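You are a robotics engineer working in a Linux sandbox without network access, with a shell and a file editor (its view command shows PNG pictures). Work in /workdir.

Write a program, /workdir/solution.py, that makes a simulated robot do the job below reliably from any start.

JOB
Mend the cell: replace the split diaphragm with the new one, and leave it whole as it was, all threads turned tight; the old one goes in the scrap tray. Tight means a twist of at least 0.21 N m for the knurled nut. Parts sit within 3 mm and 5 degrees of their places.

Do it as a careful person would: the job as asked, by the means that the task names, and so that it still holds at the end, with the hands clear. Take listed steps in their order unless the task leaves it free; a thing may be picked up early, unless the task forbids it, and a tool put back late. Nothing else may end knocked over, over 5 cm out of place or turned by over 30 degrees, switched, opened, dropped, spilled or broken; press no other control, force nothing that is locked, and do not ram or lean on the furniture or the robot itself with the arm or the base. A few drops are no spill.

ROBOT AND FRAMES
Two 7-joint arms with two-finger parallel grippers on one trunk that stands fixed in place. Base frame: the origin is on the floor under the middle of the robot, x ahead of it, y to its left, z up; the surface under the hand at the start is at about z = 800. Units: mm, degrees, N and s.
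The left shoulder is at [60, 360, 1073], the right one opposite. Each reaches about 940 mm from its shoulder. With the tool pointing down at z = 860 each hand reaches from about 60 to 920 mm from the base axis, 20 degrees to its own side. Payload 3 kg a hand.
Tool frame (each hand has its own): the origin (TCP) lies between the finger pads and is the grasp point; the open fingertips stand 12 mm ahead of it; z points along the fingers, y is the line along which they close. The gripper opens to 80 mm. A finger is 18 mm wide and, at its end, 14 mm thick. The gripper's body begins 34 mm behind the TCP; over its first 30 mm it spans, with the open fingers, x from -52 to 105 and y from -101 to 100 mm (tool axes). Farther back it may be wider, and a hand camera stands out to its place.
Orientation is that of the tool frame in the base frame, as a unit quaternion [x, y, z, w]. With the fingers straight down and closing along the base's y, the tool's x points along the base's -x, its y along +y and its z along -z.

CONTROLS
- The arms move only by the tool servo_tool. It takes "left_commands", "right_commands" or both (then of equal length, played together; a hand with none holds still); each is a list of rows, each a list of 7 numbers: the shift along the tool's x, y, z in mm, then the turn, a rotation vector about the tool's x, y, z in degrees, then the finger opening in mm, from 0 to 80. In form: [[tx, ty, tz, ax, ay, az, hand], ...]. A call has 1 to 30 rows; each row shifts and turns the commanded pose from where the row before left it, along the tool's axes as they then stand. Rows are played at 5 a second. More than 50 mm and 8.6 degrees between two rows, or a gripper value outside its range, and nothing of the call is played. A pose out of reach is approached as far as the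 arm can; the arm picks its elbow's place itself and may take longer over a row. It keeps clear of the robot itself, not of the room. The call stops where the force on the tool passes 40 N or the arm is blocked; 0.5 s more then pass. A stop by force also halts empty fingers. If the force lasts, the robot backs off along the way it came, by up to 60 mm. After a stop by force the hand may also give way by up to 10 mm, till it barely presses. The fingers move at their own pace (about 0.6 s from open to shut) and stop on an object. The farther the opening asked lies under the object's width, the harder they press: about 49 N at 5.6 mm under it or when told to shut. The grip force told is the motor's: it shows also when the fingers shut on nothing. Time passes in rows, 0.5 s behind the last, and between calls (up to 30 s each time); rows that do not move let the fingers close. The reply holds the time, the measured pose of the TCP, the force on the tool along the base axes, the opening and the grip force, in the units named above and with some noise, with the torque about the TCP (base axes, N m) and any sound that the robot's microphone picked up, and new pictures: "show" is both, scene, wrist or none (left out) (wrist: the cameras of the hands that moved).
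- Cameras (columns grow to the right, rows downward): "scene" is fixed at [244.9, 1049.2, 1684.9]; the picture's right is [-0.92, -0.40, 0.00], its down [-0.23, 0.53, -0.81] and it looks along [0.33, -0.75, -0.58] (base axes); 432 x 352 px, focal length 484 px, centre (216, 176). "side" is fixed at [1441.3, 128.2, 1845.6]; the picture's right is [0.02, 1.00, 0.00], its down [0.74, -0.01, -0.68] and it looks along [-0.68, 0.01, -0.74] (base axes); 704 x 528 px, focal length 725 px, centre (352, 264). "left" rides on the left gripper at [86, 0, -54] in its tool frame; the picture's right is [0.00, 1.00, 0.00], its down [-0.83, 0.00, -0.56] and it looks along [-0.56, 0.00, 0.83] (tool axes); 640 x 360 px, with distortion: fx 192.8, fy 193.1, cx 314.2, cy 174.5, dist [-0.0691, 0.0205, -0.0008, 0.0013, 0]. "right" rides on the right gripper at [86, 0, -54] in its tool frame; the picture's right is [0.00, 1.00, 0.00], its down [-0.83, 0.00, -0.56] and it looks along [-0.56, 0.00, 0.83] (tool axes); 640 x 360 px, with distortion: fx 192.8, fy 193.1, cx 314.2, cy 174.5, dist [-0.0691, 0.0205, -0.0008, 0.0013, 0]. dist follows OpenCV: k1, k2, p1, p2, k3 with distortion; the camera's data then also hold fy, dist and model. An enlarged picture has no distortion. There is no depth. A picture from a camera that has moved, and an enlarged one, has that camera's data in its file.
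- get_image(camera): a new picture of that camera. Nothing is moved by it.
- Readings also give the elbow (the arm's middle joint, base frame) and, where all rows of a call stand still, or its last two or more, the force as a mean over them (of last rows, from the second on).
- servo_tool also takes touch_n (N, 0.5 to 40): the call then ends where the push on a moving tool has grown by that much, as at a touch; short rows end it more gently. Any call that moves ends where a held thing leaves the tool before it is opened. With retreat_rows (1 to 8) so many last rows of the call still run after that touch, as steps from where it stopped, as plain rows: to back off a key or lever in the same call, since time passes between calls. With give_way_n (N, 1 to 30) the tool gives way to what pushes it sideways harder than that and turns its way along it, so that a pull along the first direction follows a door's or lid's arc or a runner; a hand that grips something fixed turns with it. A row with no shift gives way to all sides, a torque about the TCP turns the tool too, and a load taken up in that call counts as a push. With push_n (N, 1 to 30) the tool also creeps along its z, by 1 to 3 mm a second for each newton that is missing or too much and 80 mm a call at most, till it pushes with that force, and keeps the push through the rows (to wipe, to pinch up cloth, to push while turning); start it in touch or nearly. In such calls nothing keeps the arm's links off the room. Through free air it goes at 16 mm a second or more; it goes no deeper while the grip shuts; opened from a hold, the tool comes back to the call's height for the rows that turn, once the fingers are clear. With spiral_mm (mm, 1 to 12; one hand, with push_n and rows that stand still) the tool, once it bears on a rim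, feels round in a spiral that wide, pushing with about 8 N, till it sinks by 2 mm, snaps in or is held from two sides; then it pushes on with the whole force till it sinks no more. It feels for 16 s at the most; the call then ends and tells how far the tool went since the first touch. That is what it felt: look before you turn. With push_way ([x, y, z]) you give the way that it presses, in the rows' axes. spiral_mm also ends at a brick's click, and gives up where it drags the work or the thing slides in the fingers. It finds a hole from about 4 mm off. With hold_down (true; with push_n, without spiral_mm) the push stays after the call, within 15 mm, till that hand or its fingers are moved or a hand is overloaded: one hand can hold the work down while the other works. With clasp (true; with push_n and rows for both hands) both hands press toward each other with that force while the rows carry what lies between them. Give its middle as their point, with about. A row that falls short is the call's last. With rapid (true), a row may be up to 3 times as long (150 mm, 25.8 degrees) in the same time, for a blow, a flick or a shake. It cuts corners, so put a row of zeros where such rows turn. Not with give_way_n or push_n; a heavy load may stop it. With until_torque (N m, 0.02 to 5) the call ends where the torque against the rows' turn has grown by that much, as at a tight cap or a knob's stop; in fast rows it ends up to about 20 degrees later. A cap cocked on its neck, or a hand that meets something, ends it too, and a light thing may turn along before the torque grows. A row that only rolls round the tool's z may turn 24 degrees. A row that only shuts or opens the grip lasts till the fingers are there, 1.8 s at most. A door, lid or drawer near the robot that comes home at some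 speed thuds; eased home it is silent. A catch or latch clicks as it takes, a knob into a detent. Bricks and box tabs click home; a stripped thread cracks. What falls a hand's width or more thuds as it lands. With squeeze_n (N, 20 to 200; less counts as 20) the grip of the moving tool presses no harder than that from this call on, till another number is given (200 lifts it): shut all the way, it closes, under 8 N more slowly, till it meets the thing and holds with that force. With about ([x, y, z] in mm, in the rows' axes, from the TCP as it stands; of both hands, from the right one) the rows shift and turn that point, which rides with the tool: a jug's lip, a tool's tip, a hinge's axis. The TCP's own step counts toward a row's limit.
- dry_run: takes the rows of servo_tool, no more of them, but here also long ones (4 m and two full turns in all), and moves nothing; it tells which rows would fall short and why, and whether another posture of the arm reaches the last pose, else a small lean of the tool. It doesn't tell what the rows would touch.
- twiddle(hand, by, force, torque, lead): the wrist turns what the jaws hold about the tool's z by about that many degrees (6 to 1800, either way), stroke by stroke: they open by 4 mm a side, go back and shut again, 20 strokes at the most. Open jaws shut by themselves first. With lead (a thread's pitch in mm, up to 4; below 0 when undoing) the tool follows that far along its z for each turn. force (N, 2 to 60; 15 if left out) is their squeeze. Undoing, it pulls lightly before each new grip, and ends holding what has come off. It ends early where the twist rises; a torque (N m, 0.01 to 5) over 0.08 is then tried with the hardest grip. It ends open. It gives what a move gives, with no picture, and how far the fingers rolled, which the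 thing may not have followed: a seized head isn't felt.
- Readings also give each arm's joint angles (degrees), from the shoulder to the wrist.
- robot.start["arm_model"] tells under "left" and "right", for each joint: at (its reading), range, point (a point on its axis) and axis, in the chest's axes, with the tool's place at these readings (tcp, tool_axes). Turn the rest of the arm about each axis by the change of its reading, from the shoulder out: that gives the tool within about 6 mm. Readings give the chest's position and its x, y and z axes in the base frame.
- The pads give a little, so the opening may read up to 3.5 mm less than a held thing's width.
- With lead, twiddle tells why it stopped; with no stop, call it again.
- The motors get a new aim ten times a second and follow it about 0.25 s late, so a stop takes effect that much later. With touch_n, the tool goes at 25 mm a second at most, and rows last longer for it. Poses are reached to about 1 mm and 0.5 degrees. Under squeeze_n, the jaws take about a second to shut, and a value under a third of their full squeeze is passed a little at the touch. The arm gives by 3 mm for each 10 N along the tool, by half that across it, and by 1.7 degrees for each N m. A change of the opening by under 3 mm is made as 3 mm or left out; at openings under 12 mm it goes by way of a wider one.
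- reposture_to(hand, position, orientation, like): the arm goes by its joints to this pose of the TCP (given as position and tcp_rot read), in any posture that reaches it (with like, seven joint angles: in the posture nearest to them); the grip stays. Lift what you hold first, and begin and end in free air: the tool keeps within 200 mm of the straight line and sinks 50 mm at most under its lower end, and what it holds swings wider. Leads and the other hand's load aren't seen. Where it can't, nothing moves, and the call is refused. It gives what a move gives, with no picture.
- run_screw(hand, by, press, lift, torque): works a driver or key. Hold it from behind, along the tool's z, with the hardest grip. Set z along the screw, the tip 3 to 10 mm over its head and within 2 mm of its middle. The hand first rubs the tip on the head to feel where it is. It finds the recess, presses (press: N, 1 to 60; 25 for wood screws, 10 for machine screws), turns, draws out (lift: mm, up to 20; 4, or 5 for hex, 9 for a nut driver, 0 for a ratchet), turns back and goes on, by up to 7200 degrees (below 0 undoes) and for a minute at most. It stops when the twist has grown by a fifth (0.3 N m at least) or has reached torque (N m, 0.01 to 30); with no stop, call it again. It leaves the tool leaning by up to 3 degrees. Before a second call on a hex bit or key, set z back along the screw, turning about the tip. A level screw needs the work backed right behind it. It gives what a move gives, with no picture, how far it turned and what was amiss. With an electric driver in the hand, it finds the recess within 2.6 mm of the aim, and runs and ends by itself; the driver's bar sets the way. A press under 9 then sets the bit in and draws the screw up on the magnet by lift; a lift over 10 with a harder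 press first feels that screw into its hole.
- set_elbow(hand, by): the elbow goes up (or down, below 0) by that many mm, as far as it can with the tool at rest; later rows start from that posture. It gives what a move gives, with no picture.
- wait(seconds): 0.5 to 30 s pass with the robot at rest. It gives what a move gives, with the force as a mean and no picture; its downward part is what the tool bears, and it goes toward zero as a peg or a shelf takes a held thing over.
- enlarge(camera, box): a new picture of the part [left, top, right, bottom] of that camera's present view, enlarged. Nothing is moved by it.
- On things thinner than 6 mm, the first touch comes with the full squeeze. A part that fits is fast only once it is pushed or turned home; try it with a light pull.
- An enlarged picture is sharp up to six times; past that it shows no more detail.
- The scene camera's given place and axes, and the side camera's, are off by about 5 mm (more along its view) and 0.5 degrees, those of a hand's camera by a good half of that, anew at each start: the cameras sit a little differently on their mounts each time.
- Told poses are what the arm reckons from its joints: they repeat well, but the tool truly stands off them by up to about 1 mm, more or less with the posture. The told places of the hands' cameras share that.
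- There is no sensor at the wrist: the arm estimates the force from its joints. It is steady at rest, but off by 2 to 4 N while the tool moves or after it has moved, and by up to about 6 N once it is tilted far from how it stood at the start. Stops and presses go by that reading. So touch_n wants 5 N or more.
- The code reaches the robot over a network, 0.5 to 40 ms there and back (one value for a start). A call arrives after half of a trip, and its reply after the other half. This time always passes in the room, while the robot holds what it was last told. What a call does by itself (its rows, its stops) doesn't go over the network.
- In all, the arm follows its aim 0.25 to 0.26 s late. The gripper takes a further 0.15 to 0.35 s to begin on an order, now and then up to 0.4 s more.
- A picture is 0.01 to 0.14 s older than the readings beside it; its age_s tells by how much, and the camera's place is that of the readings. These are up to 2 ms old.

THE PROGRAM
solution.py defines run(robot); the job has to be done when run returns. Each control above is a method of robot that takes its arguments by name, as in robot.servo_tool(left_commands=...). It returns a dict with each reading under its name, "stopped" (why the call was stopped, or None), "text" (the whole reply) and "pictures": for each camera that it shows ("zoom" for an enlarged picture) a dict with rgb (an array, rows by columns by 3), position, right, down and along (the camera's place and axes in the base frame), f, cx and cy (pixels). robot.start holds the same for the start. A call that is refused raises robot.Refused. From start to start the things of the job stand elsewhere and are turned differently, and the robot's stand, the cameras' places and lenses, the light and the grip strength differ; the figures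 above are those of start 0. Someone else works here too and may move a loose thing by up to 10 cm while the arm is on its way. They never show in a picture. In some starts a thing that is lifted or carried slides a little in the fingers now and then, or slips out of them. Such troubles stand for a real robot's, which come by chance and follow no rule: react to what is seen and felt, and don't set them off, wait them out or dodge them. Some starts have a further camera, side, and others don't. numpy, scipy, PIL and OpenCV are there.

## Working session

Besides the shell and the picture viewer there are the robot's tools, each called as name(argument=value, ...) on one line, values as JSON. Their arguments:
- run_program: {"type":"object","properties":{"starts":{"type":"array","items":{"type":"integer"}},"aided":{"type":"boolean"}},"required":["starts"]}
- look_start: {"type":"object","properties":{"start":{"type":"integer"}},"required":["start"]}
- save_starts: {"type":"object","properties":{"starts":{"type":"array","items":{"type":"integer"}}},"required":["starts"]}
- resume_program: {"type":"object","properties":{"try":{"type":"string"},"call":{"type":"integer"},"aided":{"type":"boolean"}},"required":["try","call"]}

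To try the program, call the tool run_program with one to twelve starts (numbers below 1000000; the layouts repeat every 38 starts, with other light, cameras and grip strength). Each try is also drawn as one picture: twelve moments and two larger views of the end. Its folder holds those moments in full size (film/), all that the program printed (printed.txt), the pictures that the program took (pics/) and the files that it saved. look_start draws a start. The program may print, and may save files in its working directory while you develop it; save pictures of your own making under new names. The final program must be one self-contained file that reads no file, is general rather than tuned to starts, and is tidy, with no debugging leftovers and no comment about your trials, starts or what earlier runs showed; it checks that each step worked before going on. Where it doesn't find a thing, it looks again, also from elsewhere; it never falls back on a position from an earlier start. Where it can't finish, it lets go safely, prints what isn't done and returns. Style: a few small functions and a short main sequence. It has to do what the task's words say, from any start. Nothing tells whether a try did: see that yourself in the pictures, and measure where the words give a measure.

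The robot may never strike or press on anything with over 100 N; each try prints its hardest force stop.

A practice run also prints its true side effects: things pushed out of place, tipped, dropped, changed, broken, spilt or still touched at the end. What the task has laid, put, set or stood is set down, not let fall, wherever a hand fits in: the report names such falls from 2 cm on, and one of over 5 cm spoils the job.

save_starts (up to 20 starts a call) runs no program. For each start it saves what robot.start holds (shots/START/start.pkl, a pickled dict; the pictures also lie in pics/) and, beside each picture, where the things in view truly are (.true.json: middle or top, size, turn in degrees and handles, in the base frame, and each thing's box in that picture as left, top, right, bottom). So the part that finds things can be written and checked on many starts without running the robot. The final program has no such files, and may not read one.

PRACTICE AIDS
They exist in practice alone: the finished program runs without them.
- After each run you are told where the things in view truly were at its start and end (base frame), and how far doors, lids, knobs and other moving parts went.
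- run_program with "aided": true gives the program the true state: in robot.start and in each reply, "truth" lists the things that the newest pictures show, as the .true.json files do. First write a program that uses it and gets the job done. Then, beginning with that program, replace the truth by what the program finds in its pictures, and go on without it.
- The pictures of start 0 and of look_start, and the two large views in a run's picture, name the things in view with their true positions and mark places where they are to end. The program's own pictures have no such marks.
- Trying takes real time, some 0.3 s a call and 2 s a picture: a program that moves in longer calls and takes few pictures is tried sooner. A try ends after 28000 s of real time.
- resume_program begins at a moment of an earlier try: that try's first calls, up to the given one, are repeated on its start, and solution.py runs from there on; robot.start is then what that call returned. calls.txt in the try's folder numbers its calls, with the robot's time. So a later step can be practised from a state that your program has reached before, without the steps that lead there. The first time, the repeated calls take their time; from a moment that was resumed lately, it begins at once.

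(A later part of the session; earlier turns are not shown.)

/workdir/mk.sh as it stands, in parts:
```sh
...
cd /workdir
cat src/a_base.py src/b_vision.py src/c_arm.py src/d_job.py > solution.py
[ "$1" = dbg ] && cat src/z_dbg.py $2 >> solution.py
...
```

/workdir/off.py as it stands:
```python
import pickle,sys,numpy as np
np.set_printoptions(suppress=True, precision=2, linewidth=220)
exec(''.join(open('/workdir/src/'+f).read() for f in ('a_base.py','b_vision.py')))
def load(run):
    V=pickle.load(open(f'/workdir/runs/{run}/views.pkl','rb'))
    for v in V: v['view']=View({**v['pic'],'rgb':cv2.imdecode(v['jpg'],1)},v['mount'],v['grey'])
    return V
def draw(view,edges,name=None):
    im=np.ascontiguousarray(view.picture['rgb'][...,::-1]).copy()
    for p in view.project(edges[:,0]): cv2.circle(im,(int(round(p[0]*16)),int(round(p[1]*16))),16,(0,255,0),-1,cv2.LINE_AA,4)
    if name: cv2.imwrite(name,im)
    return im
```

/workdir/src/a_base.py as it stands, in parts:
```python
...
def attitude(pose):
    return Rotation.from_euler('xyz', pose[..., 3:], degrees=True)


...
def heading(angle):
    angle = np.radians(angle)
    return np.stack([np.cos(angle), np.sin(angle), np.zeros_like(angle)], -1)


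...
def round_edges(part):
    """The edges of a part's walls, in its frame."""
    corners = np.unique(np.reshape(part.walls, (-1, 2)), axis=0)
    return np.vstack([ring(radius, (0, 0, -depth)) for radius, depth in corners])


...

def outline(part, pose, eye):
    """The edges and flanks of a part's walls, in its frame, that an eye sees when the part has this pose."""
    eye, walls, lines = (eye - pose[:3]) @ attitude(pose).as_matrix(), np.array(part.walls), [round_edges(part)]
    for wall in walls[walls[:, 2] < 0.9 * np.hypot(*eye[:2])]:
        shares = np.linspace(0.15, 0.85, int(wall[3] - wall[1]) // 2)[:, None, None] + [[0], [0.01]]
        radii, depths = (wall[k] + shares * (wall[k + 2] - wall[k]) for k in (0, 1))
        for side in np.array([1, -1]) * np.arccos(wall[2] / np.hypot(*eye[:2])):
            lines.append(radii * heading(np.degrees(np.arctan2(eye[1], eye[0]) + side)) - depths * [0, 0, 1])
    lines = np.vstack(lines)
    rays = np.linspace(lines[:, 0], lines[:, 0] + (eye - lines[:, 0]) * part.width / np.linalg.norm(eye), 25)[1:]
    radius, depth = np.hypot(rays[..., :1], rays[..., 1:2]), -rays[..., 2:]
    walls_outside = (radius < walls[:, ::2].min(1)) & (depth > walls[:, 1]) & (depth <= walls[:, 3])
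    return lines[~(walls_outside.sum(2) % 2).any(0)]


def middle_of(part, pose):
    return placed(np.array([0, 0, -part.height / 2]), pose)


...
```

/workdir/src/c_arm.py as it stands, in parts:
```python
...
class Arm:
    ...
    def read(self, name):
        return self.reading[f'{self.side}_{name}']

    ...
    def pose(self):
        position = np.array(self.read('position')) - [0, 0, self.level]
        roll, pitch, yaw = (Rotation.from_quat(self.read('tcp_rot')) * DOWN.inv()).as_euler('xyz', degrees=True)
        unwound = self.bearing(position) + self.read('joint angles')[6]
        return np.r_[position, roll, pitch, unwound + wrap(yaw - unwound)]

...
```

View /tmp/m.png

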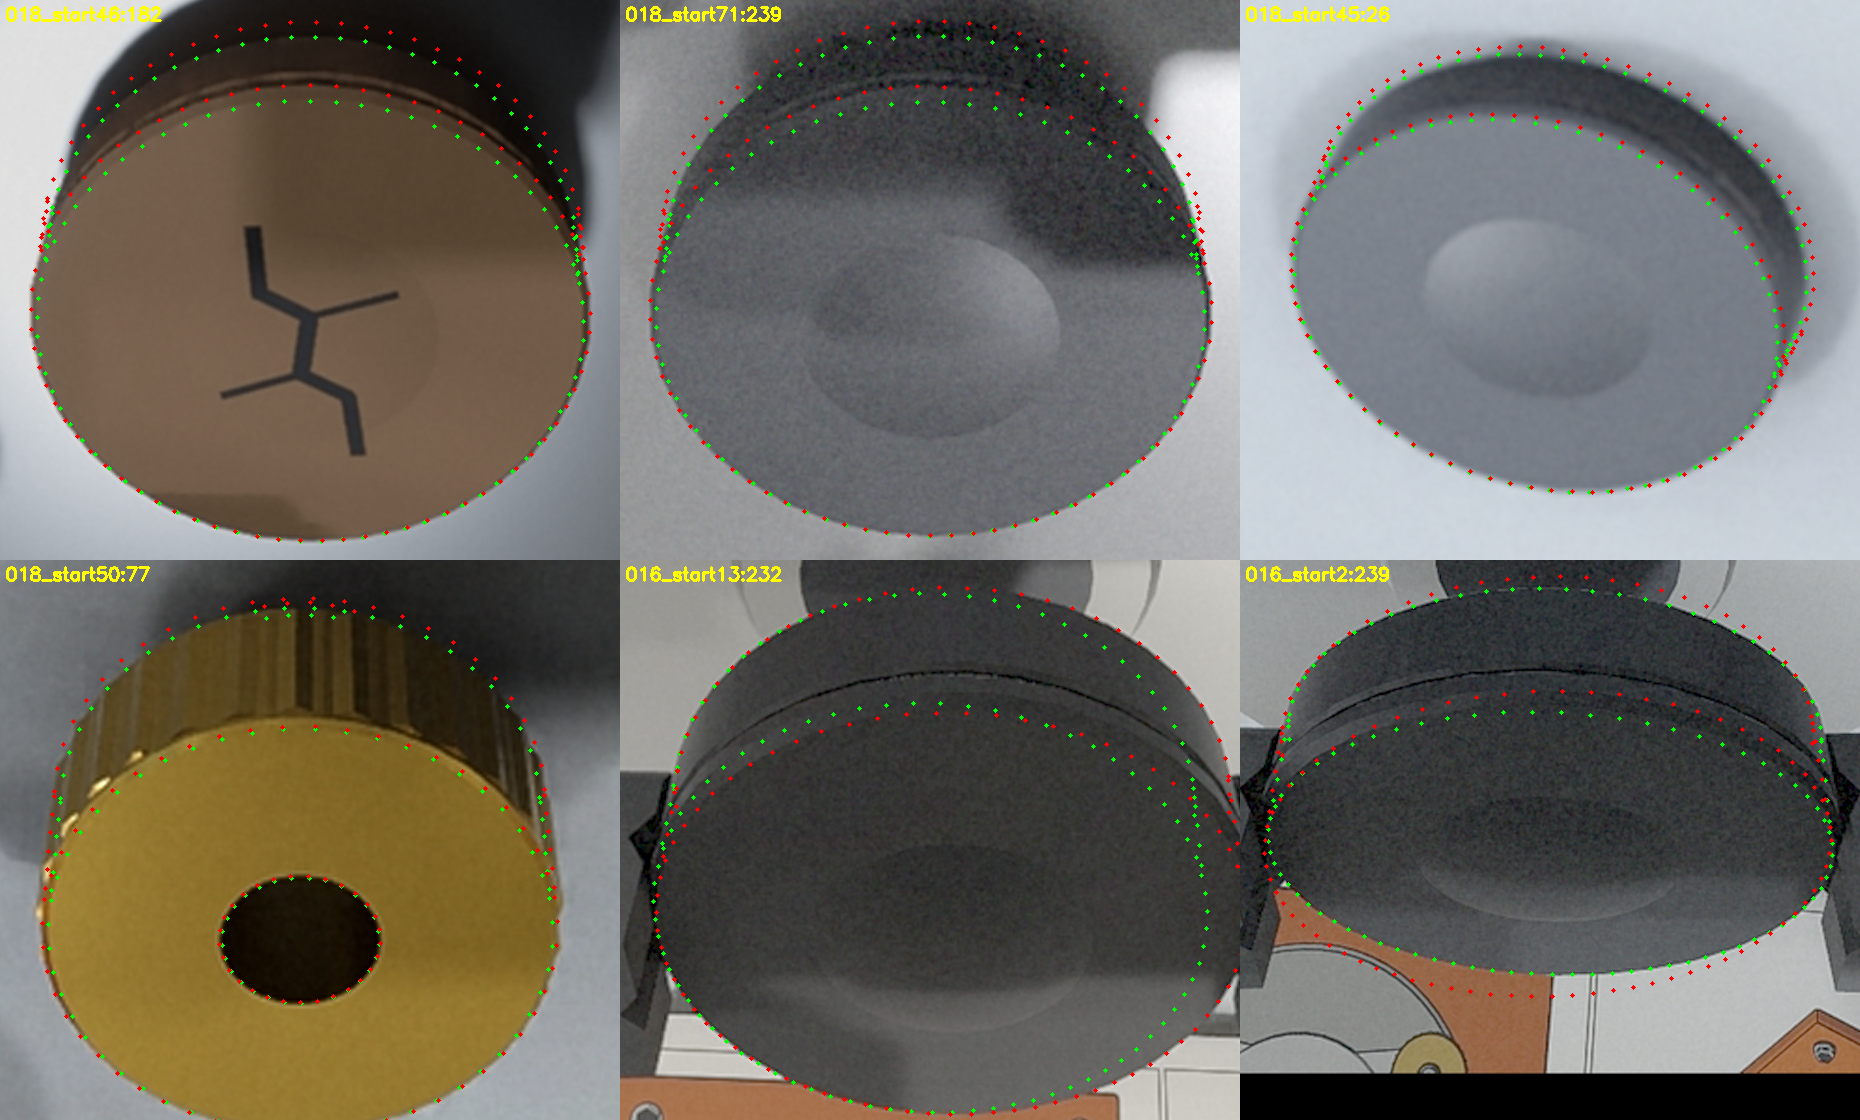

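```bash
cd /workdir && python3 - <<'E'
a=open('src/a_base.py').read()
i,j=a.index('def outline'),a.index('def middle_of')
a=a[:i]+'''def blocked(part, points, eye):
    """Which points, in a part's frame, have some of the part between them and the eye."""
    rays = np.linspace(points, points + (eye - points) * part.width / np.linalg.norm(eye), 25)[1:]
    walls, radius, depth = np.array(part.walls), np.hypot(rays[..., :1], rays[..., 1:2]), -rays[..., 2:]
    walls_around = (radius < walls[:, ::2].min(1)) & (depth > walls[:, 1]) & (depth <= walls[:, 3])
    return (walls_around.sum(2) % 2).any(0)


def outline(part, pose, eye):
    """The edges and flanks of a part's walls, in its frame, that show clearly to an eye when it has this pose."""
    eye, edges = (eye - pose[:3]) @ attitude(pose).as_matrix(), round_edges(part)
    hidden = [blocked(part, edges[:, 0], eye + [0, 0, sway * np.linalg.norm(eye)]) for sway in (-0.15, 0.15)]
    lines = [edges[~np.any(hidden, 0)]]
    for upper_radius, top, radius, bottom in part.walls:
        shares = np.linspace(0.15, 0.85, (bottom - top) // 2)[:, None, None] + [[0], [0.01]]
        for side in (1, -1) if np.hypot(*eye[:2]) > 1.1 * radius else ():
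            angle = np.degrees(np.arctan2(eye[1], eye[0]) + side * np.arccos(radius / np.hypot(*eye[:2])))
            flank = (upper_radius + shares * (radius - upper_radius)) * heading(angle) - (top + shares * (bottom - top)) * [0, 0, 1]
            lines.append(flank[~blocked(part, flank[:, 0], eye)])
    lines = np.vstack(lines)
    return lines[~blocked(part, lines[:, 0], -eye)] if part.soft else lines


'''+a[j:]
open('src/a_base.py','w').write(a)
E
time python3 reg.py
```

```text
('flange', 'confirm', True) 63 agree [0.56 0.59 0.74 0.83 0.85] |d| 50% [0.03 0.02 0.02 0.04 0.02 0.01] 95% [0.05 0.06 0.06 0.11 0.06 0.05] 0.06s
('flange', 'hand', True) 31 agree [0.44 0.54 0.73 0.78 0.79] |d| 50% [0.02 0.02 0.01 0.02 0.01 0.01] 95% [0.05 0.07 0.03 0.13 0.04 0.09] 0.18s
('flange', 'search', True) 1 agree [0.86 0.86 0.86 0.86 0.86] |d| 50% [0.12 0.06 0.3  0.1  0.04 0.03] 95% [0.12 0.06 0.3  0.1  0.04 0.03] 0.11s
('new diaphragm', 'confirm', False) 5 agree [0.01 0.03 0.16 0.51 0.6 ] |d| 50% [3.07 1.98 0.98 0.1  0.09 0.  ] 95% [21.06 23.89  2.62  0.16  0.21  0.  ] 0.03s
('new diaphragm', 'confirm', True) 45 agree [0.5  0.57 0.89 0.97 0.98] |d| 50% [0.05 0.04 0.14 0.09 0.15 0.  ] 95% [1.8  0.63 1.47 0.32 0.35 0.  ] 0.03s
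('new diaphragm', 'hand', True) 24 agree [0.57 0.8  0.88 0.97 0.98] |d| 50% [0.03 0.02 0.04 0.03 0.07 0.  ] 95% [2.94 1.77 1.72 1.   3.71 0.  ] 0.07s
('new diaphragm', 'search', False) 1 agree [0.31 0.31 0.31 0.31 0.31] |d| 50% [ 1.29 11.56  0.23  0.34  1.88  0.  ] 95% [ 1.29 11.56  0.23  0.34  1.88  0.  ] 0.05s
('new diaphragm', 'search', True) 20 agree [0.3  0.55 0.97 0.98 0.98] |d| 50% [1.43 1.33 3.99 1.23 0.89 0.  ] 95% [3.69 2.79 5.17 2.53 2.1  0.  ] 0.05s
('nut', 'confirm', False) 2 agree [0.45 0.46 0.56 0.66 0.67] |d| 50% [1.24 0.48 1.98 0.54 0.22 0.  ] 95% [2.2  0.85 3.59 0.56 0.3  0.  ] 0.03s
('nut', 'confirm', True) 182 agree [0.52 0.8  0.86 0.92 0.95] |d| 50% [0.04 0.01 0.05 0.07 0.05 0.  ] 95% [0.16 0.1  0.22 0.3  0.17 0.  ] 0.04s
('nut', 'hand', True) 94 agree [0.46 0.77 0.83 0.87 0.88] |d| 50% [0.05 0.04 0.06 0.04 0.05 0.  ] 95% [0.2  0.19 0.16 0.13 0.14 0.  ] 0.08s
('nut', 'search', False) 72 agree [0.14 0.2  0.31 0.43 0.65] |d| 50% [3.36 1.74 6.5  1.17 1.62 0.  ] 95% [12.91  9.02  8.67  4.87  4.77  0.  ] 0.05s
('nut', 'search', True) 6 agree [0.29 0.38 0.81 0.89 0.9 ] |d| 50% [1.08 0.83 1.77 0.23 0.4  0.  ] 95% [2.67 3.11 3.1  1.35 1.16 0.  ] 0.05s
('split diaphragm', 'confirm', True) 42 agree [0.72 0.75 0.86 0.91 0.92] |d| 50% [0.05 0.05 0.15 0.13 0.15 0.  ] 95% [0.21 0.23 0.64 0.47 0.66 0.  ] 0.03s
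('split diaphragm', 'hand', True) 16 agree [0.88 0.89 0.9  0.94 0.95] |d| 50% [0.04 0.03 0.04 0.03 0.06 0.  ] 95% [0.15 0.16 0.21 0.11 0.25 0.  ] 0.07s
016_start1 26 ('new diaphragm', 'search', True) ag 0.97 q 0.83 [-1.4   1.31  4.3   2.    2.06  0.  ] [594.   -92.37 815.27   2.24   2.22  -2.36]
016_start1 168 ('flange', 'confirm', True) ag 0.59 q 0.80 [ 0.03 -0.03 -0.01  0.05  0.09  0.02] [648.39  34.07 878.99  -0.02   0.23  -2.57]
016_start1 236 ('flange', 'confirm', True) ag 0.58 q 0.81 [ 0.05 -0.   -0.02  0.    0.06  0.01] [648.27  33.63 879.04  -0.07   0.24  -2.34]
016_start10 196 ('split diaphragm', 'confirm', True) ag 0.79 q 0.83 [-0.38 -0.46  1.2   0.05  1.23  0.  ] [ 645.87 -263.85  815.98   -0.2     1.52   57.37]
016_start13 26 ('new diaphragm', 'search', True) ag 0.98 q 0.96 [-3.24  2.15  3.69  0.47  0.82 -0.  ] [823.   -96.85 815.27   1.11   1.95  -1.03]
016_start13 232 ('new diaphragm', 'hand', True) ag 0.57 q 0.59 [ 3.39  2.31  1.98 -1.16  7.34 -0.  ] [705.42 103.55 895.39   0.38   5.18  -4.07]
016_start2 26 ('new diaphragm', 'search', True) ag 0.96 q 0.88 [-0.95  1.32  3.89  2.28  1.6  -0.  ] [669.81  83.67 815.02   2.29   1.91   6.3 ]
016_start2 223 ('new diaphragm', 'confirm', True) ag 0.55 q 0.59 [ 5.75  0.82 -5.14  0.16  0.69 -0.  ] [761.09 223.11 855.85   0.11   0.58   6.84]
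016_start2 226 ('new diaphragm', 'confirm', False) ag 0.60 q 0.54 [-1.68  1.27  1.97  0.1  -0.21 -0.  ] [755.71 223.99 861.3    0.16   0.22   6.84]
016_start2 232 ('new diaphragm', 'confirm', True) ag 0.57 q 0.64 [ 0.46 -0.96 -0.47  0.13 -0.1   0.  ] [758.55 223.15 858.47   0.13   0.45   6.84]
016_start20 26 ('new diaphragm', 'search', True) ag 0.90 q 0.87 [ 1.47 -1.35 -4.69 -2.46 -1.83  0.  ] [684.74 108.93 811.99   0.05   0.58   2.6 ]
016_start20 201 ('new diaphragm', 'confirm', True) ag 0.58 q 0.62 [-0.25 -0.69  0.55  0.55 -0.05 -0.  ] [682.74 104.96 815.27   0.6   -0.46   2.6 ]
016_start9 26 ('new diaphragm', 'search', True) ag 0.97 q 0.87 [-3.16  2.45  5.02  1.47  1.11  0.  ] [ 782.75 -135.94  815.93    1.8     1.47   -2.95]
016_start9 276 ('new diaphragm', 'search', True) ag 0.97 q 0.84 [-0.57  0.57  3.4   3.78  0.28 -0.  ] [621.52 -56.23 814.91   2.96   0.05  39.11]
018_start45 26 ('new diaphragm', 'search', True) ag 0.97 q 0.94 [-3.32  1.82  4.49  0.84  1.17 -0.  ] [862.27 152.61 815.47   1.56   2.18   7.15]
018_start45 166 ('flange', 'confirm', True) ag 0.56 q 0.79 [ 0.01  0.01 -0.01 -0.06  0.02 -0.04] [782.39 293.86 879.63  -0.16  -0.11   7.  ]
018_start45 231 ('flange', 'confirm', True) ag 0.56 q 0.80 [-0.    0.02  0.01 -0.06 -0.02 -0.  ] [782.26 293.77 879.66  -0.14   0.06   6.9 ]
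018_start46 26 ('new diaphragm', 'search', True) ag 0.56 q 0.71 [ 0.94  0.05 -1.17 -0.3  -0.36  0.  ] [760.42  78.71 810.19   0.17   1.47  -0.44]
018_start46 166 ('flange', 'confirm', True) ag 0.60 q 0.82 [ 0.03 -0.01 -0.04  0.    0.   -0.01] [641.13 110.02 879.59  -0.38   0.32  -0.75]
018_start47 26 ('new diaphragm', 'search', True) ag 0.97 q 0.91 [-2.63  1.87  4.09  1.32  0.87  0.  ] [ 781.63 -137.92  814.59    1.75    1.61   -3.19]
018_start47 387 ('nut', 'confirm', True) ag 0.78 q 0.75 [ 1.58 -0.47 -1.84 -0.3  -0.94 -0.  ] [803.2   41.66 886.72   0.23   0.47  -0.  ]
018_start50 26 ('new diaphragm', 'search', True) ag 0.98 q 0.90 [-2.55  1.82  4.19  1.21  1.16 -0.  ] [664.81 -96.32 815.66   1.7    1.7    2.58]
018_start50 175 ('flange', 'hand', True) ag 0.44 q 0.59 [ 0.01 -0.01  0.    0.03 -0.   -0.01] [613.8  386.24 857.19  -0.16  -0.15  61.86]
018_start50 220 ('new diaphragm', 'confirm', True) ag 0.50 q 0.55 [-0.32 -0.43  0.58  0.15  0.24  0.  ] [638.92  67.24 851.21   0.08   0.42   2.58]
018_start50 227 ('new diaphragm', 'hand', True) ag 0.89 q 0.58 [-7.25  2.07  7.05  3.19  4.31  0.  ] [627.05  65.5  900.76  -0.07   8.2    2.76]
018_start50 234 ('new diaphragm', 'confirm', True) ag 0.60 q 0.74 [ 1.98  0.26 -1.61 -0.62  0.3   0.  ] [637.95  66.57 856.79  -0.72   0.36   2.76]
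018_start50 237 ('new diaphragm', 'confirm', True) ag 0.63 q 0.68 [-1.06  0.09  0.9  -0.25 -0.34  0.  ] [632.65  66.24 860.92  -0.38  -0.68   2.76]
018_start50 262 ('flange', 'hand', True) ag 0.53 q 0.64 [ 0.01  0.    0.01 -0.01  0.03 -0.  ] [632.87  67.19 914.56   0.18   0.03   2.82]
018_start57 26 ('new diaphragm', 'search', True) ag 0.97 q 0.93 [-3.25  1.94  4.24  1.11  1.06 -0.  ] [802.31 -12.1  815.22   1.41   1.6    0.85]
018_start65 215 ('new diaphragm', 'search', True) ag 0.30 q 0.58 [10.42 -9.38 -7.86 -1.64 -0.25 -0.  ] [ 775.95 -427.79  811.33   -0.35    0.15    2.31]
018_start67 26 ('new diaphragm', 'search', True) ag 0.97 q 0.87 [-2.04  1.88  5.03  1.94  1.74  0.  ] [716.69  20.89 815.99   1.82   1.85  -1.08]
018_start70 26 ('new diaphragm', 'search', True) ag 0.97 q 0.93 [-3.34  1.94  4.37  1.26  0.91 -0.  ] [830.97 -61.58 815.26   1.43   1.69   4.36]
018_start70 77 ('nut', 'confirm', True) ag 0.78 q 0.88 [-2.34  0.69  2.86  0.16  0.17  0.  ] [649.8  250.12 823.07  -0.14   0.21 -16.53]
018_start71 239 ('new diaphragm', 'confirm', True) ag 0.70 q 0.80 [-2.09  0.09  1.95  0.04 -0.13  0.  ] [644.98  59.12 859.85   0.11   0.43  -2.84]
018_start71 256 ('flange', 'confirm', True) ag 0.59 q 0.79 [ 0.03 -0.03 -0.03  0.04  0.04  0.  ] [647.85  59.49 879.17   0.03   0.23  -0.23]
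018_start74 172 ('flange', 'hand', True) ag 0.56 q 0.71 [ 0.02 -0.02 -0.02 -0.01 -0.05 -0.01] [478.9   30.91 849.86   0.87   0.69  17.8 ]
018_start74 221 ('flange', 'hand', True) ag 0.58 q 0.68 [ 0.02 -0.05 -0.02 -0.01  0.02 -0.02] [658.79  11.3  911.34   0.23   0.27   2.11]
018_start74 243 ('nut', 'search', False) ag 0.65 q 0.53 [ 1.17  1.18 -2.3   0.98 -1.73  0.  ] [592.25 249.84 817.21  -0.25  -0.7  -22.44]
018_start74 258 ('nut', 'search', True) ag 0.76 q 0.57 [ 0.04 -0.36  2.16  0.67 -0.68 -0.  ] [593.23 252.53 820.48   2.97   1.46 -22.44]
018_start74 268 ('nut', 'hand', True) ag 0.46 q 0.61 [-0.09 -0.21  0.15  0.06  0.13  0.  ] [711.71  14.84 928.93  -0.02  -0.    59.06]
018_start74 276 ('nut', 'confirm', False) ag 0.67 q 0.41 [-2.3   0.89 -3.76  0.5   0.31  0.  ] [713.56  13.7  888.93   0.62   0.2    0.  ]
018_start74 312 ('nut', 'confirm', True) ag 0.52 q 0.56 [-0.01  0.08  0.09 -0.36  0.65  0.  ] [708.74  15.52 885.99  -0.11   0.84   0.  ]
018_start75 26 ('new diaphragm', 'search', True) ag 0.96 q 0.86 [ 0.14  0.19  2.01  2.44  2.82 -0.  ] [604.21 -85.51 814.81   3.55   0.82  -6.28]
018_start75 224 ('nut', 'confirm', True) ag 0.75 q 0.88 [-2.32  1.2   2.97  0.13  0.03 -0.  ] [590.6   88.19 822.89   0.01   0.18 -27.19]
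018_start76 141 ('nut', 'search', True) ag 0.88 q 0.82 [ 1.81  2.13 -2.15  0.11 -0.12 -0.  ] [635.97 299.25 825.37  -1.44   1.02  -0.  ]
018_start76 177 ('nut', 'search', True) ag 0.90 q 0.87 [ 2.96  3.44 -3.41  0.27 -0.22 -0.  ] [637.27 300.65 824.14  -0.99   1.03  -0.  ]
018_start76 183 ('nut', 'search', True) ag 0.86 q 0.82 [ 1.51 -0.83 -1.39 -0.08 -0.13  0.  ] [630.45 307.3  826.11   0.83   1.88   0.  ]
018_start76 201 ('nut', 'search', True) ag 0.29 q 0.59 [ 0.65 -0.08 -0.3   0.19  0.58  0.  ] [827.74 146.39 819.76   1.08   2.     0.  ]
real	0m38.309s
user	0m37.028s
sys	0m1.406s
```

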